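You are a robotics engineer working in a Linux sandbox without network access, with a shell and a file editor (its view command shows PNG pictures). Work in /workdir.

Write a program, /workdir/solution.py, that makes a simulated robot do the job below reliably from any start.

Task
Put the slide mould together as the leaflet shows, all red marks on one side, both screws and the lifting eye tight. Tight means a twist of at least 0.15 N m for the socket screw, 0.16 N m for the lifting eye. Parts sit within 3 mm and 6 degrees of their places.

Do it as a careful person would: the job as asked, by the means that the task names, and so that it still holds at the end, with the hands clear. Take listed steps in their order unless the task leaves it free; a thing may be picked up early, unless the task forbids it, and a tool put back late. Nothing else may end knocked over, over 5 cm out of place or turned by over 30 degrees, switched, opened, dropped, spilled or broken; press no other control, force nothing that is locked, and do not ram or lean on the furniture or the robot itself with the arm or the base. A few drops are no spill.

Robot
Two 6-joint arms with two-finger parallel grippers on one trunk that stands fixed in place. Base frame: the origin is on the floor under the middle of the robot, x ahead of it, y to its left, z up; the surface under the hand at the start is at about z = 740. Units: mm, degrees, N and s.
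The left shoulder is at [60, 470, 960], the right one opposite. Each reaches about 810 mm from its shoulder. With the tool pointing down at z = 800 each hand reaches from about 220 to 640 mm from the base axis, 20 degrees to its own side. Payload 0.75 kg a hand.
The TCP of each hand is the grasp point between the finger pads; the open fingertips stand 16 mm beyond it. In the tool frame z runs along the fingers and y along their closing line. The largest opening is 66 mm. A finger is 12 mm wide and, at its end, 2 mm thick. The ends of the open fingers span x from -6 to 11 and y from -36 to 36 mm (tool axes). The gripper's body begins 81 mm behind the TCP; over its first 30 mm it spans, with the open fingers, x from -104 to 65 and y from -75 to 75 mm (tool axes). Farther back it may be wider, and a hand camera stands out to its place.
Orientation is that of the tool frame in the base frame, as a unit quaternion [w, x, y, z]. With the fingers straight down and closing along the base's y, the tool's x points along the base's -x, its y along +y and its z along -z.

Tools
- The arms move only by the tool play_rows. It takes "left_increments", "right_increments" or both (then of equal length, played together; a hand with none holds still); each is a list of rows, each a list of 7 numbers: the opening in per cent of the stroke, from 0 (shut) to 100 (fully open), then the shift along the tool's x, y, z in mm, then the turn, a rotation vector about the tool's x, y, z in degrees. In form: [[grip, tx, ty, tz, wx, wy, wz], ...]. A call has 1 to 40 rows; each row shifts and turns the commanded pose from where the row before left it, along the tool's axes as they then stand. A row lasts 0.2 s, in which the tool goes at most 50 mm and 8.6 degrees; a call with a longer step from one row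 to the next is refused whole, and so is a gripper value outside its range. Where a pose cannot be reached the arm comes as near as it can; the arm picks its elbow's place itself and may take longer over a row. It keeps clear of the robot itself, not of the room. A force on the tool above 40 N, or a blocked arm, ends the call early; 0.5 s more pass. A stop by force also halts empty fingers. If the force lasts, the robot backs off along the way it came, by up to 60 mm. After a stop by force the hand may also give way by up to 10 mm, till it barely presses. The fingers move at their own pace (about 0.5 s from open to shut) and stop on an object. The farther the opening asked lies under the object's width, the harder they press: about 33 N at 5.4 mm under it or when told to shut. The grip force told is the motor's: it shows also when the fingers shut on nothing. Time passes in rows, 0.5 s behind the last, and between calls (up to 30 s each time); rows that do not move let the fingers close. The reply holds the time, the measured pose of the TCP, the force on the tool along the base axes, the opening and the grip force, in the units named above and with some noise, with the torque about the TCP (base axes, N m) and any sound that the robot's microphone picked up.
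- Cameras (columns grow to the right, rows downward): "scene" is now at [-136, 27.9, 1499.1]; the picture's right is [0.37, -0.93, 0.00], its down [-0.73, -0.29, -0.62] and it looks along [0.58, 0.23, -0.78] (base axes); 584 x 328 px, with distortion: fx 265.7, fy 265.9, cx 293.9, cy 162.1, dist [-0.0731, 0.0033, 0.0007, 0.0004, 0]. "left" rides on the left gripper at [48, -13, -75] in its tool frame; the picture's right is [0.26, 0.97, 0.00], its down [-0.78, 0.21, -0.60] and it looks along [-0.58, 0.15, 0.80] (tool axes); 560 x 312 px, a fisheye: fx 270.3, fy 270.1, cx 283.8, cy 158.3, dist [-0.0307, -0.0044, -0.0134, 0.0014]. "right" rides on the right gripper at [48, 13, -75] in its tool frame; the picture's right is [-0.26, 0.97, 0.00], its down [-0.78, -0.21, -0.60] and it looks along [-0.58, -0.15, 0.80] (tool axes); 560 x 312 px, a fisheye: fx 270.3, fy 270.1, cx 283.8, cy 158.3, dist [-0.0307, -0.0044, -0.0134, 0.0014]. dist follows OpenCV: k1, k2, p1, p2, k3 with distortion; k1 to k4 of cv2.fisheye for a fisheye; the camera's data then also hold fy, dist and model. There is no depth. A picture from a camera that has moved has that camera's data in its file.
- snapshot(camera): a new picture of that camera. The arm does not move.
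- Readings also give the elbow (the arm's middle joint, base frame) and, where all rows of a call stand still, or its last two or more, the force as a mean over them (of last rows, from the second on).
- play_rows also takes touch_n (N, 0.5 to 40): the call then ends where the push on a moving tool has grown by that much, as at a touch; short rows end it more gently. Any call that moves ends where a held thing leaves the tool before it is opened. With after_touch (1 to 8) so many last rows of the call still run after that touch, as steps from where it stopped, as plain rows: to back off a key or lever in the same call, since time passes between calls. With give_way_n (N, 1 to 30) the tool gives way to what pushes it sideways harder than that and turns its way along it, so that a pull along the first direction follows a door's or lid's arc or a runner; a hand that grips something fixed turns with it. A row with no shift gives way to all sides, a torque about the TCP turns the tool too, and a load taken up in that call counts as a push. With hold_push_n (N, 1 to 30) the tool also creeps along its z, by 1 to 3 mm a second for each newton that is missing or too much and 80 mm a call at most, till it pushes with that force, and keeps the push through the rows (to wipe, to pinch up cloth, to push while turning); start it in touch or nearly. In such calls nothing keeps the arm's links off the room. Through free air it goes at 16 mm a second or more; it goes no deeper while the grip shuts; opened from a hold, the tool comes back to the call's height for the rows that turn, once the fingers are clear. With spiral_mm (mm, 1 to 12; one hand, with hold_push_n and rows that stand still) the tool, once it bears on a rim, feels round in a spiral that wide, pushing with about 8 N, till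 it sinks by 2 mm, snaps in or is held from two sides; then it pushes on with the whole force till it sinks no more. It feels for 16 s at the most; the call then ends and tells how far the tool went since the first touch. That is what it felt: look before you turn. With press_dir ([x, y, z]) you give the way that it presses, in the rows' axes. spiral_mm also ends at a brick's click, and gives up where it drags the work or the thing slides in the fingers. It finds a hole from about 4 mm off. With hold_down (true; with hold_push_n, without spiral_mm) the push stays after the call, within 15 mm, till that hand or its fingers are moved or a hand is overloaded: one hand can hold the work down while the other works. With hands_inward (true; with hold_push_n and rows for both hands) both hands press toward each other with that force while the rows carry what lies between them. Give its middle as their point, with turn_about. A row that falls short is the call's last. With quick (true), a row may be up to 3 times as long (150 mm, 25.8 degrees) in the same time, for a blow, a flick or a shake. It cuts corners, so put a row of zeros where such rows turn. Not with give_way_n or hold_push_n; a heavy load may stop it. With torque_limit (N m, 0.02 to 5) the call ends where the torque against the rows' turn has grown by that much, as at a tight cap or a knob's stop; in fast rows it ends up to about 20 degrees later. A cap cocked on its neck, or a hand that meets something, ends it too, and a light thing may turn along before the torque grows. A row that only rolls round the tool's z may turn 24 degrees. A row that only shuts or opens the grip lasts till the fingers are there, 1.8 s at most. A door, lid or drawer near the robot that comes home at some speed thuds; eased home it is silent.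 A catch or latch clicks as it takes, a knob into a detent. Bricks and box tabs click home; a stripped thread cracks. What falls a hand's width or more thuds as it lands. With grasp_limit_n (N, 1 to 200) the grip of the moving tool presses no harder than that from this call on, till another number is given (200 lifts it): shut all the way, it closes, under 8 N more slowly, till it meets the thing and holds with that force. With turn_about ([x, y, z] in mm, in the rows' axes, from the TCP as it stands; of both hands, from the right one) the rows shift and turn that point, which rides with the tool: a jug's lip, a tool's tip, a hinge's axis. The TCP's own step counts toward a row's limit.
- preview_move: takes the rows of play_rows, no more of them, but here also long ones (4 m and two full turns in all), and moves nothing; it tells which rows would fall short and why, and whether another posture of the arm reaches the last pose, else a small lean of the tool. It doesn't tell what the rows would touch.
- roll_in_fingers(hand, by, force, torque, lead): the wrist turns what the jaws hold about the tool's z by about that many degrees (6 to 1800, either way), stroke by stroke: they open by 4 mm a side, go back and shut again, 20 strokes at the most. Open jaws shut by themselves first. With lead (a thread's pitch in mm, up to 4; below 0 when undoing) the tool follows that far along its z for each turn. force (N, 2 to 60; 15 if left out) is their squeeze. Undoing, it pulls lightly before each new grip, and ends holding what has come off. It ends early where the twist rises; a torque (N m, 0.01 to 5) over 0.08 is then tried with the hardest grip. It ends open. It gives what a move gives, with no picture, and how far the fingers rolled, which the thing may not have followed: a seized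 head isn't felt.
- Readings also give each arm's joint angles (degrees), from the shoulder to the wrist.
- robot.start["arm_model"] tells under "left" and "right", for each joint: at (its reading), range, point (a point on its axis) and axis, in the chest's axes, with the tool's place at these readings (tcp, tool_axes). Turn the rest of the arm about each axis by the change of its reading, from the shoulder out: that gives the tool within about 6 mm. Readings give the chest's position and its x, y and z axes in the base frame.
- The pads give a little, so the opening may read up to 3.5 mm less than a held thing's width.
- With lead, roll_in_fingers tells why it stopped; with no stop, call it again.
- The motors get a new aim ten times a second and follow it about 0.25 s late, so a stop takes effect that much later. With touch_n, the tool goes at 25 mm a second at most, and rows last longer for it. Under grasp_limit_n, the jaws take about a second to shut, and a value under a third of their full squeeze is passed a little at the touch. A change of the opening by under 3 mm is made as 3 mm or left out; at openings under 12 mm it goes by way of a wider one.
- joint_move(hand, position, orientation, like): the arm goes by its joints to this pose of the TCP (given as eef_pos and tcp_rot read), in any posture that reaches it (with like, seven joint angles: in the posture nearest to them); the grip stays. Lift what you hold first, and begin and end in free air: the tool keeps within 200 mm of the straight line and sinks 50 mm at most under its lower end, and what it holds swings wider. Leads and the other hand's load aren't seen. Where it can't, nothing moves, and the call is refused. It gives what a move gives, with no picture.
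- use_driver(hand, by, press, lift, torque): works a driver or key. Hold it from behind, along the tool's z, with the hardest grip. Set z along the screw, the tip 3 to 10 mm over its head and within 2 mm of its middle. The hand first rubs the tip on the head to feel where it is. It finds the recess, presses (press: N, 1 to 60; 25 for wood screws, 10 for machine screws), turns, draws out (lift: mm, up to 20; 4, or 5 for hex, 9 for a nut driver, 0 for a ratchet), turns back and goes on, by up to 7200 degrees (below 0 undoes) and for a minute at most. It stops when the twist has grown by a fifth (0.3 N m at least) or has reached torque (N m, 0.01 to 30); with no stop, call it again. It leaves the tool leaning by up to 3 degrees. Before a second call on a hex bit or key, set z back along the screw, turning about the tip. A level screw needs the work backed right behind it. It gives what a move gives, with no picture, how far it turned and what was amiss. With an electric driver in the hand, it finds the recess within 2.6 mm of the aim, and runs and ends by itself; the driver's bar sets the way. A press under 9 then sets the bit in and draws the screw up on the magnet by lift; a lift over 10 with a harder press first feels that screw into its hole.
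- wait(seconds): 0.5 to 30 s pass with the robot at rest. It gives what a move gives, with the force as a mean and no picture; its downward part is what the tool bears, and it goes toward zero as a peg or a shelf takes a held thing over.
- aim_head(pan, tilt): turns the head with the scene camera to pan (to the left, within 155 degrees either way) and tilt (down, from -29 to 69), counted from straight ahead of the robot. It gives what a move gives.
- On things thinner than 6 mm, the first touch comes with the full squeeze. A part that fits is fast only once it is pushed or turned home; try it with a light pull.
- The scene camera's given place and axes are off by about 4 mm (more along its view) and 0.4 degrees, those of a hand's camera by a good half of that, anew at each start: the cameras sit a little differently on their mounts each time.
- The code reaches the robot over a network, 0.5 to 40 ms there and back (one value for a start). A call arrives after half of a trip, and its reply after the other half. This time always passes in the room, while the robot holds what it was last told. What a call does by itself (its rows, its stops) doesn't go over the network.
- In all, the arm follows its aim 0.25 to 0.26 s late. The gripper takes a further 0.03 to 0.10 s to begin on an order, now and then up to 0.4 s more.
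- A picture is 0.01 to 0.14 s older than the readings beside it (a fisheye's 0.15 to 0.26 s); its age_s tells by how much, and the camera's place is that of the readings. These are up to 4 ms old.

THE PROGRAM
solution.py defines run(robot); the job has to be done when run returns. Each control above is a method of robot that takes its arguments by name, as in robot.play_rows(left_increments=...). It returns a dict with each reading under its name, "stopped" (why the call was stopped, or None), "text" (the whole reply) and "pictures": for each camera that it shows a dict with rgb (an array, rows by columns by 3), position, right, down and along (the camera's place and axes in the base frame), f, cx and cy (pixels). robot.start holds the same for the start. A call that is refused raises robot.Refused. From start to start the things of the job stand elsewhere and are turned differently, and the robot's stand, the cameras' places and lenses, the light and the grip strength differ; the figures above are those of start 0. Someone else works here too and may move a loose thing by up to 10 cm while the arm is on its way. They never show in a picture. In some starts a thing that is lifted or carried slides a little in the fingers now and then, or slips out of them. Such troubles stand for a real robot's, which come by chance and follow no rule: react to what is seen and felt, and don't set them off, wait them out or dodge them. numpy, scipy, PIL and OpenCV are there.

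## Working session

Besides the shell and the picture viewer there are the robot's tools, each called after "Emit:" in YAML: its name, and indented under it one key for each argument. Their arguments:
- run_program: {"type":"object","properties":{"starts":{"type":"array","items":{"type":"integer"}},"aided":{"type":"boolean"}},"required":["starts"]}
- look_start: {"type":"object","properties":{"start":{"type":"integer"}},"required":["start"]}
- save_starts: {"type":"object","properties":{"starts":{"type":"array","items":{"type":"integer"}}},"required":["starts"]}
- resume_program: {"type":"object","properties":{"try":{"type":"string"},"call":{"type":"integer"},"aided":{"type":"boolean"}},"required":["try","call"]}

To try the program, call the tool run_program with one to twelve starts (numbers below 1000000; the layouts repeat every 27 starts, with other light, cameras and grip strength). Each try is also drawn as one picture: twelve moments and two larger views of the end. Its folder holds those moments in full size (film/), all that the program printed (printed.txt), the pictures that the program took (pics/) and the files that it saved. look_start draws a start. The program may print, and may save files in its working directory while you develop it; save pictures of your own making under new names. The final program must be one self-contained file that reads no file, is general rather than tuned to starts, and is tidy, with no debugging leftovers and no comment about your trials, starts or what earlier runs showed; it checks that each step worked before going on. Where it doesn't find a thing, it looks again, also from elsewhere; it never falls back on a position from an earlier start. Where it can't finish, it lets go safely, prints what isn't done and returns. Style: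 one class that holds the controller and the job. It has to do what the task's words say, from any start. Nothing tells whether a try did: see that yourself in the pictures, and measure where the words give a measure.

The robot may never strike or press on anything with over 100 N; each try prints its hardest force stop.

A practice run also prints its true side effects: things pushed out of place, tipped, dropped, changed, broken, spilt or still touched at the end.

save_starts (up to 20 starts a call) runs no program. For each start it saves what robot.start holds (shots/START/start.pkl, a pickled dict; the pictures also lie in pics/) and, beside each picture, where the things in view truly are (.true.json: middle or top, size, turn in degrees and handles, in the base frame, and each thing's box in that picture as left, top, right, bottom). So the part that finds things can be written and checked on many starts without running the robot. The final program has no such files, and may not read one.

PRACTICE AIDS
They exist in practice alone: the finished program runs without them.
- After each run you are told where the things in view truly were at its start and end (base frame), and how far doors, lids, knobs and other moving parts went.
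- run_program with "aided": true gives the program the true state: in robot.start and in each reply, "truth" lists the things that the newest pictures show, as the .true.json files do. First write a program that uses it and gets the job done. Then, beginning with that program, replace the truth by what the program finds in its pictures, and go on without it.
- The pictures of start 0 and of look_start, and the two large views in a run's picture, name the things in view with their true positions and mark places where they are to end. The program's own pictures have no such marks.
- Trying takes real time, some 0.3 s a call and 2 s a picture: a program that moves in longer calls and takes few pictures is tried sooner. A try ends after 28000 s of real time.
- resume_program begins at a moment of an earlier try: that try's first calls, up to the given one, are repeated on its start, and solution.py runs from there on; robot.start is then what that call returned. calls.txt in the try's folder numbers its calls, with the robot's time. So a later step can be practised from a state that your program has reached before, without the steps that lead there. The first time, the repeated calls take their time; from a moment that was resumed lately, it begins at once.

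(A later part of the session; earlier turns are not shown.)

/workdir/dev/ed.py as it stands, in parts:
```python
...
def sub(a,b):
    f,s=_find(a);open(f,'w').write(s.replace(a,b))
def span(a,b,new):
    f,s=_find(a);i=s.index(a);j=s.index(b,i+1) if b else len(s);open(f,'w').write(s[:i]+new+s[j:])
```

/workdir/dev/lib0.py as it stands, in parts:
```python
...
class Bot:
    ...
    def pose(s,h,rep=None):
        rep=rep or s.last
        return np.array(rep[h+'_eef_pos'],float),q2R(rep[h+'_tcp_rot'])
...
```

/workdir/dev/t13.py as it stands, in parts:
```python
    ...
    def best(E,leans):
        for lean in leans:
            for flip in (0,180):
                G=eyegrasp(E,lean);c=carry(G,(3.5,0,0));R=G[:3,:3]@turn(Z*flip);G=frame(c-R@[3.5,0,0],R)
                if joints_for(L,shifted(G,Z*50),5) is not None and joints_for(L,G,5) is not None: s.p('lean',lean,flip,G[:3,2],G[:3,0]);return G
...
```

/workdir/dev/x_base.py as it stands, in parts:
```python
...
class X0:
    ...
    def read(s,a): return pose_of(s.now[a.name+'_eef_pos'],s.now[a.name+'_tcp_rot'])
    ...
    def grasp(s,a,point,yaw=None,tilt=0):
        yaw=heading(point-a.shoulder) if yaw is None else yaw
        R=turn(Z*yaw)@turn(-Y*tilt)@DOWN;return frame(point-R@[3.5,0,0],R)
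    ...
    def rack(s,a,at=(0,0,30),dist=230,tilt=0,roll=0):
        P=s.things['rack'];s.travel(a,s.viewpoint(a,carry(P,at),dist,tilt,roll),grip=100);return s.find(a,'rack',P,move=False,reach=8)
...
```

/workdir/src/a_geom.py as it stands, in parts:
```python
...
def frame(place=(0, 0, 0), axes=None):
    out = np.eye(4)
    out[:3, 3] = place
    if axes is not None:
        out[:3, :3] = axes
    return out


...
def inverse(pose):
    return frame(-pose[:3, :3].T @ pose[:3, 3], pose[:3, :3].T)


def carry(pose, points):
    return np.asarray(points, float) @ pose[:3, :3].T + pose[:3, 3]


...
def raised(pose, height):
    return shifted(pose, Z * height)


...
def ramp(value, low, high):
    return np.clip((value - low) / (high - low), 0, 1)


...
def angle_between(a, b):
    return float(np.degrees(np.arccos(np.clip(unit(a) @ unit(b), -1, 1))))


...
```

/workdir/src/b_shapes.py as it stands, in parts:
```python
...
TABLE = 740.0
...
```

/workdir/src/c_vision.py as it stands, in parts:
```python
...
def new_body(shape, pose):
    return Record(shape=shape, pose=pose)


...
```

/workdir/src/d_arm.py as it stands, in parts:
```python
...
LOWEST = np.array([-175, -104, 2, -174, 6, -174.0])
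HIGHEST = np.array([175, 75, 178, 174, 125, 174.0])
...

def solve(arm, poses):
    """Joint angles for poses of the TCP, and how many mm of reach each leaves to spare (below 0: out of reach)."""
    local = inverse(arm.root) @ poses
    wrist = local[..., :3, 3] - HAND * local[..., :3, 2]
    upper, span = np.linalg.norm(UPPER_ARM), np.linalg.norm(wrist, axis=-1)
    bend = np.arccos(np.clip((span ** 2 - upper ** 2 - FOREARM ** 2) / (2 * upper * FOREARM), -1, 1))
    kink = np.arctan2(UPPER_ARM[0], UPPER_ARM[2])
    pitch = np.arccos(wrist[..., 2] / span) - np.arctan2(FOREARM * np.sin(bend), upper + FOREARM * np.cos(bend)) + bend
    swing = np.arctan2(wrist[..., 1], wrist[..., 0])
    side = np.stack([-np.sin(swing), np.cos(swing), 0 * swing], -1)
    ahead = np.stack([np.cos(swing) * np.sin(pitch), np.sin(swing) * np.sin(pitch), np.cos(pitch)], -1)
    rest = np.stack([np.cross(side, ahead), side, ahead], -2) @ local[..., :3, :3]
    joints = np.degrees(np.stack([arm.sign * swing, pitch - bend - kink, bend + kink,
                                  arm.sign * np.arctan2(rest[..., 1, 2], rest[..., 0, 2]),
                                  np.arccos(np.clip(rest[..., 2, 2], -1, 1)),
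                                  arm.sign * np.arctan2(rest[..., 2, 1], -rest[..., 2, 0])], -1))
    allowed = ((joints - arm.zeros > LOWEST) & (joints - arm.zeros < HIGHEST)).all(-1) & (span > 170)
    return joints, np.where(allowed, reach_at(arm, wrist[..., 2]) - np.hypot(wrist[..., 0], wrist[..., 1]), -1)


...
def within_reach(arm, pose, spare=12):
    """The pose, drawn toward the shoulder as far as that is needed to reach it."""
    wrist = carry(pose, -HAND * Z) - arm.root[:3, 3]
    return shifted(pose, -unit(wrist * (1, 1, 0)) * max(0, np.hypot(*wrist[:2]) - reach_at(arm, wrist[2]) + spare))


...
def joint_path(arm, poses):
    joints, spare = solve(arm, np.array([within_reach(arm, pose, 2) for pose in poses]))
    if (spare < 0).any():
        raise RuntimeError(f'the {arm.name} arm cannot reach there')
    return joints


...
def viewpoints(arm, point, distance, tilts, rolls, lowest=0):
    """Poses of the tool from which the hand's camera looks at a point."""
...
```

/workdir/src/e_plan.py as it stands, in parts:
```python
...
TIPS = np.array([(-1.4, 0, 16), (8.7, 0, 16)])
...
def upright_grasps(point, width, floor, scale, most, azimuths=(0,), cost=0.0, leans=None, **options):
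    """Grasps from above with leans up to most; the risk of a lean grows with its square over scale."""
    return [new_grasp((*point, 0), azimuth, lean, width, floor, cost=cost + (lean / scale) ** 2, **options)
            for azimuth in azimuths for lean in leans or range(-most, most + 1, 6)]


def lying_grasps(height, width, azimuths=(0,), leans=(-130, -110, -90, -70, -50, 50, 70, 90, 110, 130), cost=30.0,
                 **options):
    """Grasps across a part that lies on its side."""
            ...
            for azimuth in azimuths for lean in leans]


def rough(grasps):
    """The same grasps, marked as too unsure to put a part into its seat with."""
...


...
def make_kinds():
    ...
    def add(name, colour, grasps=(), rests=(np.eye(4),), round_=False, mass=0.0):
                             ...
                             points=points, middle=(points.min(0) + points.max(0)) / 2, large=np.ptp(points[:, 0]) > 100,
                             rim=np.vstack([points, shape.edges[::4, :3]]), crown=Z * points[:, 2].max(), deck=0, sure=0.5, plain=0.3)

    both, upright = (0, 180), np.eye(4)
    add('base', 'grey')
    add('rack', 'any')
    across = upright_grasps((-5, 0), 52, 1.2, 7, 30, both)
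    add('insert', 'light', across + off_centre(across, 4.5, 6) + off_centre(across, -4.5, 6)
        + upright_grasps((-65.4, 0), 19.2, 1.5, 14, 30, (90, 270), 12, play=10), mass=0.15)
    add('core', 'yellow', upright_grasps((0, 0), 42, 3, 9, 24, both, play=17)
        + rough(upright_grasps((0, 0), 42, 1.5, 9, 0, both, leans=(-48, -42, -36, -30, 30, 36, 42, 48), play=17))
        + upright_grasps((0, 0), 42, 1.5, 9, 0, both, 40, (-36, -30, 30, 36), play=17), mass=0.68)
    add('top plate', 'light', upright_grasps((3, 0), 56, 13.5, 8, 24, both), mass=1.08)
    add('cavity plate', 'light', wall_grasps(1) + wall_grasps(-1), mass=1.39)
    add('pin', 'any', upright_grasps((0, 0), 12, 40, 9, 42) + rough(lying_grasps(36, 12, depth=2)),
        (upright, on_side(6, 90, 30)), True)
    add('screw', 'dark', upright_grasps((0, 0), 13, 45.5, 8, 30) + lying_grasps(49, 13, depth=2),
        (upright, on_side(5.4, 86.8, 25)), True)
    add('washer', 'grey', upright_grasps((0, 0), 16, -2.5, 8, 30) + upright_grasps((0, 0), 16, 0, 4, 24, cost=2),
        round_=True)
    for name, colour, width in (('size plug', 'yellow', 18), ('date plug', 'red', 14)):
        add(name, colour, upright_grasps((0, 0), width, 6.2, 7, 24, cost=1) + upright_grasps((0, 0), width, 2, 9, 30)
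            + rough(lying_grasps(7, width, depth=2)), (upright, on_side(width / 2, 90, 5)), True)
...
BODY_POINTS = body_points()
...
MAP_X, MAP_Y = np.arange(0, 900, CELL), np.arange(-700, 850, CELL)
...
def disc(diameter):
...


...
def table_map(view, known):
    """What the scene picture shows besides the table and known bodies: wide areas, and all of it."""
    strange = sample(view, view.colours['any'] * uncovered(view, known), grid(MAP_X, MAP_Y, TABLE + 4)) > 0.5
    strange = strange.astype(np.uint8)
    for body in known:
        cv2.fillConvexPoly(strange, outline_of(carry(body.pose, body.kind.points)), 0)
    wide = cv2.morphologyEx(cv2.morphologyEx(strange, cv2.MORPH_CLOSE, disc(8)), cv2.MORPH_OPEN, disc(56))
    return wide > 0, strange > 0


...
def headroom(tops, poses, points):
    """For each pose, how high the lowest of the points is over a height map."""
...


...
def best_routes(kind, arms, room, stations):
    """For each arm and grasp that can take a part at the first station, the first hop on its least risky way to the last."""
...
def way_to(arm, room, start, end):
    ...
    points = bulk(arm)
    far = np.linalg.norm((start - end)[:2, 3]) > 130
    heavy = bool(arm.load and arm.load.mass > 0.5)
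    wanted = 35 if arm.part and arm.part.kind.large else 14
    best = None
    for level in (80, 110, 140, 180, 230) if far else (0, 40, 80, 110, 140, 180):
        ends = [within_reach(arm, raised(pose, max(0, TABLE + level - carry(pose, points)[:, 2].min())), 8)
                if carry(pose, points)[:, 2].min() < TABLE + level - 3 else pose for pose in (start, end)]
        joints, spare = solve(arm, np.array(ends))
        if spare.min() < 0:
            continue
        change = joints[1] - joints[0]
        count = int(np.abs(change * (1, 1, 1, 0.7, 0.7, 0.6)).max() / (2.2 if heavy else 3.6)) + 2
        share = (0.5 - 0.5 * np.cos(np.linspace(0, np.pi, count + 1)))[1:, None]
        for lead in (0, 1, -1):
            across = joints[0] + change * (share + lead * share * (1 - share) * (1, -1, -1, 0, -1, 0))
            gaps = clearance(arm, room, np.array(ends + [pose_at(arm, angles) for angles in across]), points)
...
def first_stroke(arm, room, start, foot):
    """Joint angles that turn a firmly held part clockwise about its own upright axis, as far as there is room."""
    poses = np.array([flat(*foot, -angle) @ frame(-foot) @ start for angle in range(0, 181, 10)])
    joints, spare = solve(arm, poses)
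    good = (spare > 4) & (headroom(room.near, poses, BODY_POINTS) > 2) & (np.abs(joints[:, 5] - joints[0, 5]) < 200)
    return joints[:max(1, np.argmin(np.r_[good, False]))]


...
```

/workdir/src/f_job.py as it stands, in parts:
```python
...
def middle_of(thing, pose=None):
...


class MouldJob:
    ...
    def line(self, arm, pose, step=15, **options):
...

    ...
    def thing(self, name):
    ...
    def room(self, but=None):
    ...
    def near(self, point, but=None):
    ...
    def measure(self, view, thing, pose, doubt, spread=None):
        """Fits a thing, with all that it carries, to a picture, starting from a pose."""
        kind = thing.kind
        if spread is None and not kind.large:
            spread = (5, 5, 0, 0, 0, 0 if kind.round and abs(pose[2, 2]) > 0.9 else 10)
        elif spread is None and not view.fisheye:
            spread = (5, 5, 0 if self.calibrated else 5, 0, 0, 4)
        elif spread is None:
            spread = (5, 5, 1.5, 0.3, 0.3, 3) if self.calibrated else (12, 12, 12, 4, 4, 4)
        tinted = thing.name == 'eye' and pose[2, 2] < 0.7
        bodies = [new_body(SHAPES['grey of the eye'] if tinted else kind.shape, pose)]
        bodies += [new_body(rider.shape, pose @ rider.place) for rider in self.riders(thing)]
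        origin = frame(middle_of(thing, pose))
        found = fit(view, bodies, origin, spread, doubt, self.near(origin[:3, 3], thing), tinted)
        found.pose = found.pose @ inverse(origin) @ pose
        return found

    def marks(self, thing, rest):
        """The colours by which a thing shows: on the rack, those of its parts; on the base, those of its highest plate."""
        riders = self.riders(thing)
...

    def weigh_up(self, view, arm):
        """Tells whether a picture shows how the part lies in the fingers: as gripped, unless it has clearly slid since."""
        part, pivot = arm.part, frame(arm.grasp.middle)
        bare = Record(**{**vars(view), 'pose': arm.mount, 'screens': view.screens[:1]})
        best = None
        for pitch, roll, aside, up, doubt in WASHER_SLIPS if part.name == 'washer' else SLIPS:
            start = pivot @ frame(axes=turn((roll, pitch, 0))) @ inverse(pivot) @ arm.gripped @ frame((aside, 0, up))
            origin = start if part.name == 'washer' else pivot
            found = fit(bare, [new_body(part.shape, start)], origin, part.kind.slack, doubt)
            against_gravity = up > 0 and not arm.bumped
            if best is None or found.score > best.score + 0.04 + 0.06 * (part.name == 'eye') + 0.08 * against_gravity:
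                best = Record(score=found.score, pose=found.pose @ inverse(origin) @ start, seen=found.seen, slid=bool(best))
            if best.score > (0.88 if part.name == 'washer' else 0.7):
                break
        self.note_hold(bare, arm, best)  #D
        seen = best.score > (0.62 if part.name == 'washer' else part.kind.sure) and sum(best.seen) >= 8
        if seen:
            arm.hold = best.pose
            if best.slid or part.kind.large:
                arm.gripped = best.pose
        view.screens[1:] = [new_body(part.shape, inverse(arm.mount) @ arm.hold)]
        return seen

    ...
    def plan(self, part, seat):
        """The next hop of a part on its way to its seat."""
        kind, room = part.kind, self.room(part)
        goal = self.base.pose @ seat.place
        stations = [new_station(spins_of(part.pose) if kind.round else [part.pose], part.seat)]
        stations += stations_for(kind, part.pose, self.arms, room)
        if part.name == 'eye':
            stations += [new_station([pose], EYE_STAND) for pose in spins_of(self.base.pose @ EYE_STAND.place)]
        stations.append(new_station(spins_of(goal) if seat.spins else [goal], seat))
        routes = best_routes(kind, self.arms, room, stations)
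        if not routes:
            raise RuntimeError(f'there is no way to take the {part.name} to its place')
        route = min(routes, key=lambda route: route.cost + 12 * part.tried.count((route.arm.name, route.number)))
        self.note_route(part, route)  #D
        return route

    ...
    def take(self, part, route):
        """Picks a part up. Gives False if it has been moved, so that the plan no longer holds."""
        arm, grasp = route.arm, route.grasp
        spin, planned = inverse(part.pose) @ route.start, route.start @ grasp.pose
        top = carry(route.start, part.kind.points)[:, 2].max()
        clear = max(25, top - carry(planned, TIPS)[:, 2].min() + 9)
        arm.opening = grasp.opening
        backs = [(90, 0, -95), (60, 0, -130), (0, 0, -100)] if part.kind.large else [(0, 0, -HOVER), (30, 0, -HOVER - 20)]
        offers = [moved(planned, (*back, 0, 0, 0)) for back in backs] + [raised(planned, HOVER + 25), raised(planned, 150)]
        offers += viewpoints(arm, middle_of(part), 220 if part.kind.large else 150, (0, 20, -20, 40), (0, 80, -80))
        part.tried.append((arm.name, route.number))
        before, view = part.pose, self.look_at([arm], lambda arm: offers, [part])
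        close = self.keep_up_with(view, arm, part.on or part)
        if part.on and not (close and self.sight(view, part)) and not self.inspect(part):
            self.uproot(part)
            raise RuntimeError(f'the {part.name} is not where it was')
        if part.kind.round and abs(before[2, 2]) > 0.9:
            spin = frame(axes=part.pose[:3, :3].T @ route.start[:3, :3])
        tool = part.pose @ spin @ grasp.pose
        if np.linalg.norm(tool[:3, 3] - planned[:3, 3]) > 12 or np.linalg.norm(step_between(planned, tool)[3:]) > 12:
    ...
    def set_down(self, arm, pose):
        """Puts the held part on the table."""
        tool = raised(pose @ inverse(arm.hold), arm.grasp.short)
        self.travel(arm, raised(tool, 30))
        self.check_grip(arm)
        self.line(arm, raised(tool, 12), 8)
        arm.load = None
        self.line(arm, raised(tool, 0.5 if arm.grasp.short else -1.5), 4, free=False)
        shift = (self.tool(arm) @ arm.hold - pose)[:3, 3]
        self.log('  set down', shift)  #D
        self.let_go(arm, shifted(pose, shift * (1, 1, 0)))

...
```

```bash
cd /workdir && cat src/c_vision.py && cat src/a_geom.py | head -150 | grep -E "^def |^class " && cat dev/g_debug.py
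```

```text
# ---------------------------------------------------------------- pictures

def slopes_of(image):
    return [cv2.Sobel(image, cv2.CV_32F, 1 - axis, axis, scale=0.125) for axis in (0, 1)]


def new_view(data):
    """A picture with its camera. screens are things, in the camera's frame, that hide what lies behind them."""
    rgb = np.asarray(data['rgb']).astype(np.float32) + 8
    axes = Rotation.from_matrix(np.array([data['right'], data['down'], data['along']], float).T).as_matrix()
    logs = np.log(cv2.GaussianBlur(rgb, (0, 0), 0.6))
    warmth, redness, level = logs[..., 0] - logs[..., 2], logs[..., 0] - logs[..., 1], logs.mean(2)
    wood = (warmth > 0.35) & (warmth < 0.85) & (redness < 0.4)
    usual = [np.median(layer[wood]) if wood.mean() > 0.02 else other
             for layer, other in ((warmth, 0.6), (redness, 0.22), (level, np.median(level)))]
    grey, red = ramp(warmth, usual[0] - 0.2, usual[0] - 0.4), ramp(redness, usual[1] + 0.1, usual[1] + 0.22)
    light = ramp(level, usual[2] - 0.3, usual[2] - 0.05)
    yellow = ramp(warmth - usual[0] - 2 * (redness - usual[1]), 0.18, 0.38)
    dark = np.maximum(grey * (1 - light), ramp(level, usual[2] - 0.22, usual[2] - 0.42) * (1 - red))
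    return Record(data=data, pose=frame(data['position'], axes), fisheye=data['model'] == 'fisheye', screens=[],
                  size=level.shape, maps=None,
                  slopes=slopes_of(cv2.GaussianBlur(np.sqrt(rgb) * 12, (0, 0), 0.7)),
                  tint_slopes=slopes_of(np.dstack([warmth * 120] * 3)),
                  colours={'grey': grey, 'light': grey * light, 'dark': dark, 'red': red,
                           'yellow': yellow, 'any': np.max([grey, dark, red, yellow], 0)})


def new_body(shape, pose):
    return Record(shape=shape, pose=pose)


def project(view, points):
    """Pixels of points in the camera's frame."""
    data, k = view.data, view.data['dist']
    x, y, z = points[..., 0], points[..., 1], points[..., 2]
    if view.fisheye:
        radius = np.hypot(x, y) + 1e-9
        angle = np.arctan2(radius, z)
        t = np.minimum(angle, 1.2) ** 2
        scale = angle * (1 + t * (k[0] + t * (k[1] + t * (k[2] + t * k[3])))) / radius
        u, v = x * scale, y * scale
    else:
        x, y = x / np.maximum(z, 1), y / np.maximum(z, 1)
        t = np.minimum(x * x + y * y, 3)
        scale = 1 + t * (k[0] + t * (k[1] + t * k[4]))
        u = x * scale + 2 * k[2] * x * y + k[3] * (t + 2 * x * x)
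        v = y * scale + 2 * k[3] * x * y + k[2] * (t + 2 * y * y)
    return np.stack([u * data['f'] + data['cx'], v * data['fy'] + data['cy']], -1)


def in_picture(view, pixels, border=3):
    u, v = pixels[..., 0], pixels[..., 1]
    good = (u > border) & (u < view.size[1] - 1 - border) & (v > border) & (v < view.size[0] - 1 - border)
    if view.fisheye:
        good &= np.hypot(u - view.data['cx'], v - view.data['cy']) < 0.95 * view.data['f']
    return good


def screens_in(view):
    return [new_body(screen.shape, view.pose @ screen.pose) for screen in view.screens]


def uncovered(view, bodies):
    """A picture that is 1 where none of the bodies or screens shows, and 0 elsewhere."""
    mask = np.zeros(view.size, np.uint8)
    for body in list(bodies) + screens_in(view):
        local = inverse(view.pose) @ body.pose
        for solid in body.shape.solids:
            points = carry(local, solid.points)
            if (points[:, 2] > 0).any():
                pixels = project(view, points[points[:, 2] > 0]).round().astype(np.int32)
                cv2.fillConvexPoly(mask, cv2.convexHull(pixels), 1)
    return (1 - cv2.dilate(mask, np.ones((5, 5)))).astype(np.float32)


def sample(view, image, points):
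    """An image's values at a grid of points in the base frame; 0 outside the picture."""
    pixels = project(view, carry(inverse(view.pose), points)).astype(np.float32)
    return cv2.remap(image, pixels[..., 0], pixels[..., 1], cv2.INTER_LINEAR) * in_picture(view, pixels, 1)


def grid(xs, ys, z):
    return np.stack([*np.meshgrid(xs, ys, indexing='ij'), np.full((len(xs), len(ys)), float(z))], -1)


def spot(view, marks, area, yaws, pitch, known, count=4, allowed=lambda places: True, floor=TABLE):
    """The upright frames at the height floor, within area (x0, x1, y0, y1), where a pattern of colours fits best.

    marks are groups of a colour, a weight and points; known bodies count for nothing. allowed tells which places
    come into question. Gives pairs of a score and a frame."""
    pad = int(max(np.hypot(*points[:, :2].T).max() for _, _, points in marks) / pitch) + 1
    xs, ys = (low + pitch * np.arange(-pad, int((high - low) / pitch) + 1 + pad) for low, high in (area[:2], area[2:]))
    rows, columns = len(xs) - 2 * pad, len(ys) - 2 * pad
    clear, layers, found = uncovered(view, known), {}, []
    possible = allowed(grid(xs[pad:-pad], ys[pad:-pad], floor))
    for yaw in yaws:
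        score = np.zeros((rows, columns), np.float32)
        for colour, weight, points in marks:
            cells = np.round(carry(flat(0, 0, 0, yaw), points) / (pitch, pitch, 1.5 * pitch)).astype(int) + (pad, pad, 0)
            total = np.zeros_like(score)
            for i, j, level in cells:
                if (colour, level) not in layers:
                    layers[colour, level] = sample(view, view.colours[colour] * clear, grid(xs, ys, floor + 1.5 * pitch * level))
                total += layers[colour, level][i:i + rows, j:j + columns]
            score += total * (weight / len(cells))
        peaks = np.flatnonzero((score >= cv2.dilate(score, np.ones((7, 7)))) & possible)
        for index in peaks[np.argsort(-score.flat[peaks])[:count]]:
            found.append((float(score.flat[index]), xs[pad + index // columns], ys[pad + index % columns], yaw))
    best = []
    for score, x, y, yaw in sorted(found, reverse=True):
        pose = flat(x, y, floor, yaw)
        if len(best) < count and all(np.linalg.norm(pose[:3, 3] - other[:3, 3]) > 12
                                     or angle_between(pose[:3, 0], other[:3, 0]) > 35 for _, other in best):
            best.append((score, pose))
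    return best


def visible(view, body, bodies):
    """The edges of a body that the picture shows."""
    edges = facing(body.shape, carry(inverse(body.pose), view.pose[:3, 3]))
    edges = edges[in_picture(view, project(view, carry(inverse(view.pose) @ body.pose, edges[:, :3])))]
    points = carry(body.pose, edges[:, :3])
    good = np.ones(len(edges), bool)
    for others, margin in ((bodies, 0), (screens_in(view), 0.9)):
        for other in others:
            back = inverse(other.pose)
            eye, there = carry(back, view.pose[:3, 3]), carry(back, points)
            there = there + 0.8 * unit(eye - there)
            for solid in other.shape.solids:
                good &= ~blocked(eye, there, solid.planes, -0.35 if other is body else margin)
    return edges[good]


def trace(view, pose, edges):
    """Camera-frame points, pixels and unit normals in the picture of a body's edges."""
    local = inverse(view.pose) @ pose
    points = carry(local, edges[:, :3])
    pixels = project(view, points)
    along = unit(project(view, points + 0.1 * edges[:, 3:6] @ local[:3, :3].T) - pixels)
    return points, pixels, np.c_[-along[:, 1], along[:, 0]]


def match(slopes, pixels, normals, shades, width):
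    """Offset along each normal, and strength (0 to 1), of the best edge within about width pixels."""
    reach = int(np.ceil(2 * width + 1.5))
    steps = np.arange(-reach, reach + 0.1, 0.5)
    line = (pixels[:, None] + steps[:, None] * normals[:, None]).astype(np.float32)
    gx, gy = (cv2.remap(s, line[..., 0], line[..., 1], cv2.INTER_CUBIC) for s in slopes)
    nx, ny = normals[:, 0, None, None], normals[:, 1, None, None]
    across, along = gx * nx + gy * ny, gy * nx - gx * ny
    power = np.sqrt((across ** 2).mean(2))
    strength = np.clip(power - 0.8 * np.sqrt((along ** 2).mean(2)) - 0.8, 0, None)
    strength = strength / (strength + 2.5) * (across.sum(2) * shades[:, None] >= 0)
    left, middle, right = power[:, :-2], power[:, 1:-1], power[:, 2:]
    peak = (middle > left) & (middle >= right)
    offsets = steps[1:-1] + 0.25 * (right - left) / np.maximum(2 * middle - left - right, 1e-6) * peak
    strength = strength[:, 1:-1] * peak
    best = (strength * np.exp(-0.5 * (offsets / width) ** 2)).argmax(1)
    rows = np.arange(len(best))
    return offsets[rows, best], strength[rows, best]


def fit(view, bodies, origin, spread, doubt, others=(), tinted=False):
    """Moves bodies, as one, till their edges agree with the picture; they may be off by about doubt (mm).

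    spread (mm, degrees) bounds the move along the axes of origin, a frame that goes with them. Gives where
    origin then is, the share of edges found (in all, and for each body) and how firmly they hold it there."""
    spread = np.array(spread, float)
    free = spread > 0
    distance = np.mean([np.linalg.norm(body.pose[:3, 3] - view.pose[:3, 3]) for body in bodies])
    first = np.clip(doubt * view.data['f'] / distance, 1.2, 16)
    widths = np.r_[np.geomspace(first, 0.8, int(4 + 2.5 * np.log(first))), 0.8]
    places = [inverse(origin) @ body.pose for body in bodies]
    total = np.zeros(6)
    for index, width in enumerate(widths):
        now = [new_body(body.shape, origin @ place) for body, place in zip(bodies, places)]
        if index % 4 == 0:
            edges = [visible(view, body, now + list(others)) for body in now]
        firmness, pull, scores = np.zeros((6, 6)), np.zeros(6), []
        for body, place, rows in zip(now, places, edges):
            if not len(rows):
                scores.append(0.0)
                continue
            points, pixels, normals = trace(view, body.pose, rows)
            offsets, strength = match(view.tint_slopes if tinted else view.slopes, pixels, normals, rows[:, 6], width)
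            near = max(0.8, 0.45 * view.data['f'] / distance)
            scores.append(float(np.mean(np.minimum(1, 2 * strength) * np.exp(-0.5 * (offsets / near) ** 2))))
            weights = strength / (1 + (offsets / (0.7 * width)) ** 2) ** 2 / (0.8 * width + 0.2) ** 2
            gain = np.stack([((project(view, points + 0.05 * axis) - pixels) * normals).sum(1) / 0.05
                             for axis in np.eye(3)], 1) @ view.pose[:3, :3].T @ origin[:3, :3]
            slope = np.c_[gain, np.radians(np.cross(carry(place, rows[:, :3]), gain))] * free
            firmness += slope.T @ (slope * weights[:, None])
            pull += slope.T @ (weights * offsets)
        prior = np.diag(1 / np.where(free, spread, 1) ** 2)
        step = np.linalg.solve(firmness + prior, pull - prior @ total) * free
        total += step
        origin = moved(origin, step)
    seen = [len(rows) for rows in edges]
    return Record(pose=origin, score=np.dot(scores, seen) / max(10, sum(seen)), scores=scores, seen=seen,
                  firmness=firmness)


def washer_over(view, hole):
    """Where a washer lies over a dark hole, going by what it hides of it, and how large a share that is."""
    steps = np.arange(-20, 20.1, 0.25)
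    plane = grid(steps, steps, 1.6)
    level = sample(view, np.asarray(view.data['rgb']).mean(2).astype(np.float32), carry(hole, plane))
    eye, radius = carry(inverse(hole), view.pose[:3, 3]), np.hypot(plane[..., 0], plane[..., 1])
    inside = np.linalg.norm((plane - eye * 1.6 / eye[2])[..., :2], axis=-1) < 4
    bright = ramp(level / (np.median(level[(radius > 5) & (radius < 10)]) + 1), 0.4, 0.65)
    ring = ((radius > 4.3) & (radius < 8)).astype(float)
    hidden = cv2.filter2D((2 * bright - 1) * inside / inside.sum(), -1, ring, borderType=cv2.BORDER_CONSTANT)
    best = np.argmax(hidden - 0.004 * radius)
    return hole @ frame(plane.reshape(-1, 3)[best] * (1, 1, 0)), hidden.flat[best]


def marks_of(shape, colour, rest):
    """Points within a resting shape, which should show its colour, and beside it, which should show the table.

    The sides of a part take on the table's colour, so only the top counts of a low one."""
    def within(cloud):
        local = carry(inverse(rest), cloud)
        return np.any([(local @ s.planes[:, :3].T + s.planes[:, 3]).max(1) < 0 for s in shape.solids], 0)

    points = carry(rest, np.vstack([solid.points for solid in shape.solids]))
    size = np.ptp(points, axis=0)
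    cloud = np.random.default_rng(0).uniform(points.min(0) - (10, 10, 0), points.max(0) + (10, 10, 0), (20000, 3))
    inside = within(cloud)
    gap = cKDTree(cloud[inside, :2]).query(cloud[:, :2])[0]
    count = int(np.clip(np.linalg.norm(size), 40, 90))
    if size.max() < 100 and size[2] < 30:
        colour = colour if colour in ('yellow', 'red') else 'grey'
        depth = cKDTree(cloud[gap > 0.7, :2]).query(cloud[:, :2])[0]
        top = cloud[inside & (depth > 2) & ~within(cloud + 2 * Z)][:count]
        return [(colour, 1.0, top), (colour, -1.0, lifted(cloud[(gap > 1.5) & (gap < 6), :2][:count], 0.75 * top[:, 2].mean()))]
    depth = cKDTree(cloud[~inside]).query(cloud)[0]
    sure = depth > min(5, 0.55 * depth.max())
    if size[0] > 100:
        sure &= ~within(cloud + 4 * Z)
    return [(colour, 1.0, cloud[sure][:count]), ('any', -1.0, cloud[(gap > 6) & (gap < 14)][:count])]

def turn(vector):
def turn_of(matrix):
def frame(place=(0, 0, 0), axes=None):
def flat(x, y, z, yaw=0.0):
def inverse(pose):
def carry(pose, points):
def moved(pose, step):
def pose_of(position, quaternion):
def step_between(start, end):
def between(start, end, share):
def shifted(pose, shift):
def raised(pose, height):
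def raised_all(poses, height):
def heading(vector):
def yaw_of(pose):
def ramp(value, low, high):
def unit(vector):
def angle_between(a, b):
def circle(x, y, radius, count=20):
def box(x0, x1, y0, y1):
def lifted(outline, z):
def solid_of(points):
def blocked(eye, points, planes, margin):
def new_shape(outline=None):
def add_line(shape, outline, z, kind='top', gap=5.0, shade=0):
import pickle,os,time,traceback
np.set_printoptions(precision=2,suppress=True,linewidth=200)
NAMES={'mould base':'base','tread insert':'insert','last core':'core','parts rack':'rack','guide pin':'pin','socket screw':'screw','sprue bush':'bush','lifting eye':'eye'}
DBG=Record(out=None,calls=[],truth={},T={},n=0,lags=[],views=[],summary=[],trouble=0)
def wrap(a): return (a+180)%360-180
def _log(s,*a):
    if DBG.out is None: DBG.out=open('out.txt','w');os.makedirs('dbg',exist_ok=True)
    print('%d'%len(DBG.calls),*[('%.2f'%x if isinstance(x,(float,np.floating)) else np.array(x) if isinstance(x,list) and x and isinstance(x[0],float) else x) for x in a],file=DBG.out,flush=True)
    if a[0]=='TROUBLE':
        DBG.summary.append('%d:%s'%(len(DBG.calls),str(a[1])[:60]));DBG.trouble+=1
        pickle.dump(dict(things=[(t.name,t.pose,t.on and t.on.name,t.place) for t in s.things],wall=s.wall,clutter=s.clutter,offside=s.offside,arms=[(a.root,a.zeros) for a in s.arms]),open('dbg/state%d.pkl'%len(DBG.calls),'wb')) if 'no way' in str(a[1]) or 'no room' in str(a[1]) else 0
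        if DBG.trouble>MAXTROUBLE: raise KeyboardInterrupt
def _record(s,tool,o,r):
    DBG.calls.append((tool,o,{k:v for k,v in r.items() if k not in('pictures','text')}))
    if r.get('truth'):
        DBG.T={}
        for t in r['truth']: DBG.T.setdefault(NAMES.get(t['name'],t['name']),[]).append(t)
        DBG.truth.update(DBG.T)
    ex=[l for l in r['text'].split('\n') if not l.startswith(('left_','right_','time_s','chest','head pan','taken','stops so far')) and 'allow a turn' not in l]
    if ex: s.log('  !',' | '.join(ex).replace('; the commanded pose is now the measured one',''))
def _truth(name,p):
    L=DBG.T.get(name,[])
    if not L: return 'T?'
    t=min(L,key=lambda t:np.linalg.norm(np.array(t['centre'])-p));return t
def _cmp(thing,pose):
    c=middle_of(thing,pose) if thing.name!='eye' else carry(pose,(0,0,26));t=_truth(thing.name,c)
    if t=='T?': return t
    return 'dT %s yaw %d tilt %d foot %d(%d)'%((c-t['centre'])[:2].round(1),0 if thing.kind.round else wrap(yaw_of(pose)-t['yaw']),t['tilt'],t['foot_top_z'][0]-740,pose[2,3]-740)
def _draw(v,bodies,name,others=(),tinted=False):
    s=2;im=cv2.resize((255*(np.asarray(v.data['rgb'])/255.)**.8).astype(np.uint8),None,fx=s,fy=s,interpolation=cv2.INTER_CUBIC)
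    for b in bodies:
        e=visible(v,b,list(bodies)+list(others))
        if not len(e): continue
        _,px,n=trace(v,b.pose,e);o,st=match(v.tint_slopes if tinted else v.slopes,px,n,e[:,6],.8)
        for p,oo,ss in zip(px,o,st): cv2.circle(im,tuple(np.round(((p+.5)*s-.5)*16).astype(int)),14,(0,255,0) if abs(oo)<1 and ss>.15 else (255,0,255),-1,cv2.LINE_AA,4)
    im=im[::-1,::-1] if v.fisheye else im
    cv2.imwrite('dbg/%04d_%s.jpg'%(len(DBG.calls),name.replace(' ','')),im[...,::-1],[cv2.IMWRITE_JPEG_QUALITY,88])
def _note_fit(s,what,v,thing,f):
    s.log(' ',what,thing.name,f.score,f.seen if len(f.seen)<3 else sum(f.seen),step_between(thing.pose,f.pose) if thing.pose is not None else '',_cmp(thing,f.pose))
    _draw(v,[new_body(thing.shape,f.pose)]+[new_body(r.shape,f.pose@r.place) for r in s.riders(thing)],what+'_'+thing.name,s.near(f.pose[:3,3],thing),thing.name=='eye' and f.pose[2,3]<770)
def _note_guesses(s,v,thing,G):
    s.log('  guesses',thing.name,'hand' if v.fisheye else 'scene',' '.join('(%d,%d %d e%d c%d)'%(*middle_of(thing,g.pose)[:2],yaw_of(g.pose),g.score*100,g.colour*100) for g in G[:5]),_cmp(thing,G[0].pose) if G else '')
    if G: _draw(v,[new_body(thing.shape,g.pose) for g in G[:1]],'guess_'+thing.name,(),thing.name=='eye')
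def _note_hold(s,v,arm,b):
    P=s.tool(arm)@b.pose;pv=frame(arm.grasp.middle);s.log('  hold',arm.part.name,b.score,b.seen,step_between(pv,b.pose@inverse(arm.hold)@pv),'tilt %.1f'%angle_between(P[:3,2],Z),_cmp(arm.part,P))
    _draw(v,[new_body(arm.part.shape,b.pose)],'hold_'+arm.part.name)
def _note_view(s,arm,v):
    DBG.views.append(dict(call=len(DBG.calls),arm=arm.name,data={k:x for k,x in v.data.items() if k!='rgb'},tool=s.tool(arm),mount=arm.mount.copy(),opening=arm.opening_read,part=arm.part and arm.part.name,hold=arm.hold,joints=s.joints(arm),
        things=[(t.name,t.pose,t.on and t.on.name,t.place) for t in s.things],T=DBG.T))
def _note_lag(s,arm,q,run,free):
    if free: DBG.lags.append((arm.name,q,run,s.joints(arm)-arm.aim,s.joints(arm)-q,arm.load and (arm.load.place,arm.load.mass)))
def _note_route(s,part,r):
    G=r.start@r.grasp.pose;H=r.end@r.grasp.pose
    s.log('ROUTE t=%d'%s.now['time_s'],part.name,r.arm.name,'grasp',r.number,'cost %.1f'%r.cost,'lean %d->%d'%(angle_between(G[:3,2],-Z),angle_between(H[:3,2],-Z)),r.start[:3,3].round(),'->',r.end[:3,3].round(),'seat' if r.seat else 'table')
def _note_calibration(s):
    for a in s.arms: s.log('zeros',a.name,a.zeros,step_between(a.told.root,a.root))
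def _note_world(s):
    for t in s.things[:8]:
        DBG.T=DBG.truth;s.log('world',t.name,None if t.pose is None else (t.pose[:2,3].round(),_cmp(t,t.pose)))
def _rel(s,part):
    c=middle_of(part) if part.name!='eye' else carry(part.pose,(0,0,26));t=_truth(part.name,c);B=DBG.truth.get('base')
    if t=='T?' or not B: return None
    B=flat(*B[0]['centre'][:2],TABLE,B[0]['yaw']);return carry(inverse(B),t['centre'])[:2]-carry(inverse(s.base.pose),c)[:2],t['foot_top_z'][0]-part.pose[2,3],t['tilt']
def _note_done(s,part,h):
    r=_rel(s,part);s.log('DONE' if part.done else 'NOTHOME',part.name,h,_cmp(part,part.pose),r and r[0])
    if part.done and r and (np.linalg.norm(r[0])>3.5 or r[2]>3 or abs(r[1])>2.5): DBG.summary.append('%d:BAD %s %s'%(len(DBG.calls),part.name,r))
    if not part.done: DBG.summary.append('%d:NOTHOME %s'%(len(DBG.calls),part.name))
    if part.name==STOPAFTER and all(t.done for t in s.things if t.name==part.name): raise KeyboardInterrupt
def _note_stroke(s,arm,part,turned,angle,width,stop,poses):
    s.log('  stroke %d +%d of %d'%(turned,angle,10*len(poses)-10),'w',width,'stop' if stop else '','err',(s.tool(arm)-poses[-1])[:3,3] if not stop else '','tq',s.reading(arm,'torque'),'F',s.reading(arm,'ft_force'),'w',s.reading(arm,'opening'))
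    if STROKELOOK: s.call('snapshot',camera=arm.name);t=_truth(part.name,s.tool(arm)[:3,3]);s.log('     ',t if t=='T?' else (t['centre'],t['yaw'],t['tilt'],t['foot_top_z']))
for _k,_v in list(globals().items()):
    if _k in('_log','_record') or _k.startswith('_note_'): setattr(MouldJob,_k[1:],_v)
MAXTROUBLE,STOPAFTER,STROKELOOK=5,None,True
def run(robot):
    s=MouldJob(robot);t=time.process_time()
    try: s.run()
    except KeyboardInterrupt: pass
    except Exception: s.log(traceback.format_exc());print('CRASH',traceback.format_exc()[-300:])
    finally:
        print('t=%d cpu=%d done=%d'%(s.now['time_s'],time.process_time()-t,sum(t.done for t in s.things)),'; '.join(DBG.summary)[:700])
        pickle.dump(dict(calls=DBG.calls,views=DBG.views,lags=DBG.lags),open('log.pkl','wb'))
```

```bash
cd /workdir && mkdir -p old/src5 && cp src/*.py old/src5/ && cat > /tmp/e1.py <<'EOF'
exec(open('/workdir/dev/ed.py').read())
sub("upright_grasps((-65.4, 0), 19.2,", "upright_grasps((-65.4, 0), 17.3,")
sub("add('pin', 'any', upright_grasps((0, 0), 12, 40, 9, 42) + rough(lying_grasps(36, 12, depth=2)),",
    "add('pin', 'any', upright_grasps((0, 0), 12, 28, 9, 42) + upright_grasps((0, 0), 12, 44, 9, 0, cost=3, leans=range(-42, 43, 14))\n        + rough(lying_grasps(36, 12, depth=2)),")
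sub("""        routes = best_routes(kind, self.arms, room, stations)
""", """        routes = best_routes(kind, self.arms, room, stations)
        on_rib = part.name == 'washer' and part.on is self.rack and part.place[2, 3] > self.rack.kind.deck + 4
        routes = [route for route in routes if (route.grasp.short > 0) == on_rib]
""")
# front strip
sub("""    return wide > 0, strange > 0
""", """    front = cv2.dilate(wide * (MAP_X < 270)[:, None], disc(8)) > 0
    strange[front & ~np.roll(front, -14, 0)] = 0
    return wide > 0, strange > 0
""")
sub('''    """What the scene picture shows besides the table and known bodies: wide areas, and all of it."""''',
    '''    """What the scene picture shows besides the table and known bodies: wide areas, and all that needs a wide berth."""''')
# joint limits
sub('''def solve(arm, poses):
    """Joint angles for poses of the TCP, and how many mm of reach each leaves to spare (below 0: out of reach)."""''',
'''def solve(arm, poses, slack=0):
    """Joint angles for poses of the TCP, and how many mm of reach each leaves to spare (below 0: out of reach).

    A joint may be past its range by slack (degrees); it is then held at the end of it."""''')
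sub("""    allowed = ((joints - arm.zeros > LOWEST) & (joints - arm.zeros < HIGHEST)).all(-1) & (span > 170)
    return joints, np.where(""", """    read = (joints - arm.zeros + 180) % 360 - 180
    allowed = ((read > LOWEST - slack) & (read < HIGHEST + slack)).all(-1) & (span > 170)
    joints = (read.clip(LOWEST, HIGHEST) if slack else read) + arm.zeros
    return joints, np.where(""")
sub("joints, spare = solve(arm, np.array([within_reach(arm, pose, 2) for pose in poses]))", "joints, spare = solve(arm, np.array([within_reach(arm, pose, 2) for pose in poses]), 5)")
sub("joints, spare = solve(arm, np.array(ends))", "joints, spare = solve(arm, np.array(ends), 5)")
sub("    good = (spare > 4) & (headroom(room.near, poses, BODY_POINTS) > 2) & (np.abs(joints[:, 5] - joints[0, 5]) < 200)\n",
    "    good = (spare > 4) & (headroom(room.near, poses, BODY_POINTS) > 2) & (np.abs(joints[:, 5] - joints[0, 5]) < 200)\n    good &= np.abs(joints[:, 5] - arm.zeros[5]) < 167\n")
# grazing views
sub("""        kind = thing.kind
        if spread is None and not kind.large:
            spread = (5, 5, 0, 0, 0, 0 if kind.round and abs(pose[2, 2]) > 0.9 else 10)
""", """        kind, lying = thing.kind, spread is None and not thing.kind.large
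        if lying:
            grazing = ramp(angle_between(view.pose[:3, 3] - pose[:3, 3], Z), 50, 70)
            spread = (5, 5, 2 * grazing, 0, 0, 0 if kind.round and abs(pose[2, 2]) > 0.9 else 10)
""")
sub("""        found.pose = found.pose @ inverse(origin) @ pose
        return found
""", """        found.pose = found.pose @ inverse(origin) @ pose
        if lying:
            found.pose[2, 3] = pose[2, 3]
        return found
""")
sub("""        offers += viewpoints(arm, middle_of(part), 220 if part.kind.large else 150, (0, 20, -20, 40), (0, 80, -80))
""", """        offers += viewpoints(arm, middle_of(part), 220 if part.kind.large else 150, (0, 20, -20, 40), (0, 80, -80))
        offers = [offer for offer in offers if angle_between(carry(offer, arm.mount[:3, 3]) - middle_of(part), Z) < 58]
""")
# weigh_up
sub('''    def weigh_up(self, view, arm):
        """Tells whether a picture shows how the part lies in the fingers: as gripped, unless it has clearly slid since."""
        part, pivot = arm.part, frame(arm.grasp.middle)
''', '''    def weigh_up(self, view, arm):
        """Tells whether a picture shows how the part lies in the fingers: as gripped, unless it has clearly slid since."""
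        part, pivot, tool = arm.part, frame(arm.grasp.middle), view.pose @ inverse(arm.mount)
        others = [new_body(thing.shape, inverse(tool) @ thing.pose) for thing in self.near(tool[:3, 3])]
''')
sub("origin, part.kind.slack, doubt)", "origin, part.kind.slack, doubt, others)")
sub("if best.score > (0.88 if part.name == 'washer' else 0.7):", "if best.score > (0.88 if part.name == 'washer' or arm.bumped else 0.7):")
# set_down
span("        self.line(arm, raised(tool, 0.5 if arm.grasp.short else -1.5), 4, free=False)\n", "        shift = (self.tool(arm) @ arm.hold - pose)[:3, 3]\n",
"""        tall = carry(tool, TIPS)[:, 2].min() > TABLE + 12 and not arm.part.kind.large
        for depth in (-3, -7, -11, -15) if tall else [0.5 if arm.grasp.short else -1.5]:
            self.line(arm, raised(tool, depth), 4, free=False)
            if (self.tool(arm) - tool)[2, 3] > depth + 2:
                break
""")
EOF
cat dev/ed.py; python3 dev/ins.py 035 pin eye 2>&1 | tail -70 | cut -c1-170
```

```text
import glob
def _find(a):
    hits=[(f,open(f).read()) for f in sorted(glob.glob('/workdir/src/[a-f]_*.py'))];hits=[(f,s) for f,s in hits if a in s]
    assert len(hits)==1 and hits[0][1].count(a)==1,('NOT UNIQUE',a[:80],[(f,s.count(a)) for f,s in hits]);return hits[0]
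def sub(a,b):
    f,s=_find(a);open(f,'w').write(s.replace(a,b))
def span(a,b,new):
    f,s=_find(a);i=s.index(a);j=s.index(b,i+1) if b else len(s);open(f,'w').write(s[:i]+new+s[j:])
pin 43 free: e 1.4 0.3 0.9 0.9 0.5 0.7 0.6 1.0 0.3 0.9 1.9 0.5 0.6 0.7 1.3 0.7 0.1 1.4 0.9 0.1 0.8 1.1 0.7 1.0 1.7 0.6 0.2 0.5 1.1 1.1 0.3 0.4 0.4 0.8
    2:353 l30 e0.9 13:21/2.6 [-4.0,-2.1,-21.4]S
    5:282 l0 e0.7 13:21/3.7 [1.7,-1.3,-10.7]S
    7:330 l12 e0.7 13:20/2.4 [-1.7,-1.3,-3.8]
    12:250 l0 e1.2 13:20/3.7 3:13/3.8 [-3.3,1.9,-5.3] [8.7,4.8,-4.0]
    12:262 l0 e2.0 13:20/2.4 3:7/0.2 [1.3,0.9,-12.7]S [-0.7,0.6,-6.8]S
    12:335 l6 e1.9 13:20/3.5 [3.6,3.8,-6.6]
    12:344 l6 e1.2 13:15/3.3 3:13/5.5 [-5.2,-3.8,-4.3]
    12:354 l6 e0.8 13:14/2.0 3:8/0.4 [-5.1,-0.8,-5.8]
    13:256 l12 e0.7 13:19/2.6 [-0.1,0.6,-5.5]S
eye 17 free: e 0.6 1.1 2.1 2.1 0.8 0.4 1.2 0.5 1.1 1.1 2.1 1.1
    0:567 l0 e0.5 0:4/3.6 [-3.2,3.9,-8.0]S
    0:673 l0 e0.7 0:5/3.1 [-5.4,3.2,-11.4]S
    1:654 l6 e0.2 0:5/2.3 [-0.8,-1.8,-6.7]S
    2:542 l6 e0.6 0:7/2.2 [-1.3,0.4,-8.2]S
    9:592 l18 e1.0 0:5/4.4 [-1.9,-3.5,-8.3]S
```

```bash
cd /workdir && python3 /tmp/e1.py && cat dev/ins.py | head -30; bash dev/ex.sh 035_start12 244 262 "" 190 2>&1 | head -50; cat dev/ex.sh
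```

```text
# ins.py run : each insertion attempt: sideways error over the seat, where it was held up, what the spiral did
import sys,re,glob,numpy as np,collections
A=collections.defaultdict(list)
for f in sorted(glob.glob(f'/workdir/runs/{sys.argv[1]}_*/out.txt'),key=lambda s:int(s.split('start')[1].split('/')[0])):
    cur=None;st=f.split('start')[1].split('/')[0]
    for l in open(f):
        m=re.search(r'ROUTE t=\d+ (.*?) (left|right) grasp (\d+).*lean \d+->(\d+)',l)
        if m: part=m[1];lean=m[4]
        m=re.search(r'closing in \[(.*?)\]',l)
        if m:
            if cur is None or cur['L']: cur=dict(s=st,c=l.split()[0],e=[],L=[],sp=[],lean=lean);A[part].append(cur)
            cur['e'].append(np.hypot(*np.array(m[1].split(),float)[:2]))
        m=re.search(r'lowered to ([\d.]+) \[(.*?)\]',l)
        if m and cur: cur['L'].append((float(m[1]),np.array(m[2].split(),float)))
        m=re.search(r'first touch: \[(.*?)\](.*)',l)
        if m and cur: cur['sp'].append('[%s]%s'%(m[1].replace(' ',''),'S' if 'sank' in m[2] else 'G' if m[2].strip() else ''))
        if 'DONE' in l or 'NOTHOME' in l or 'ROUTE' in l: cur=None
for k,L in A.items():
    if len(sys.argv)>2 and k not in sys.argv[2:]: continue
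    print(k,len(L),'free: e',' '.join('%.1f'%c['e'][-1] for c in L if not c['sp']))
    for c in L:
        if c['sp']: print('    %s:%s l%s e%.1f'%(c['s'],c['c'],c['lean'],c['e'][-1]),' '.join('%g:%.0f/%.1f'%(d,g[2],np.hypot(*g[:2])) for d,g in c['L']),*c['sp'])
246 hold pin 0.84 [52] [0.28 0.07 -0.82 -0.28 0.15 0.0 ] tilt 0.7 dT [2.5 3.4] yaw 0 tilt 1 foot 44(44)
249 hold pin 0.85 [52] [0.05 0.0 0.01 0.08 0.12 -0.0 ] tilt 0.2 dT [3.6 3.4] yaw 0 tilt 0 foot 42(42)
249 track base 0.83 136 [-0.59 0.92 -0.64 0.13 -0.14 -0.05] dT [3.1 3.3] yaw 0 tilt 0 foot 0(0)
250 closing in [0.96 0.72 0.0 ]
250 over seat [0.63 1.08 23.33 -0.05 -0.22 0.05]
251 lowered to 13 [3.66 -0.5 20.05] [1.4 0.9 13.7]
252 ! the left tool went since the first touch: [-3.3, 1.9, -5.3]
253 then [-0.12 0.9 15.01]
254 lowered to 3 [2.99 -2.32 13.06] [-5.4 2.2 16.6]
255 ! the left tool went since the first touch: [8.7, 4.8, -4.0]
256 then [11.62 2.18 8.75]
261 hold pin 0.69 [55] [-0.22 0.21 -11.58 0.55 3.11 -0.02] tilt 2.4 dT [3.4 3.5] yaw 0 tilt 3 foot 57(57)
261 track base 0.90 117 [0.02 -0.71 -0.26 0.02 0.02 -0.16] dT [2.6 3.0 ] yaw 0 tilt 0 foot 0(0)
262 closing in [-1.99 -0.33 -0.0 ]
262 over seat [-1.41 -1.26 22.71 0.15 -0.11 0.23]
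#!/bin/bash
# ex.sh run lo hi [pattern] [width]
awk -v a=$2 -v b=$3 '$1>=a && $1<=b' /workdir/runs/$1/out.txt | grep -E "${4:-.}" | sed -E 's/ +/ /g; s/\[ /[/g; s/\. /.0 /g' | cut -c1-${5:-170}
```

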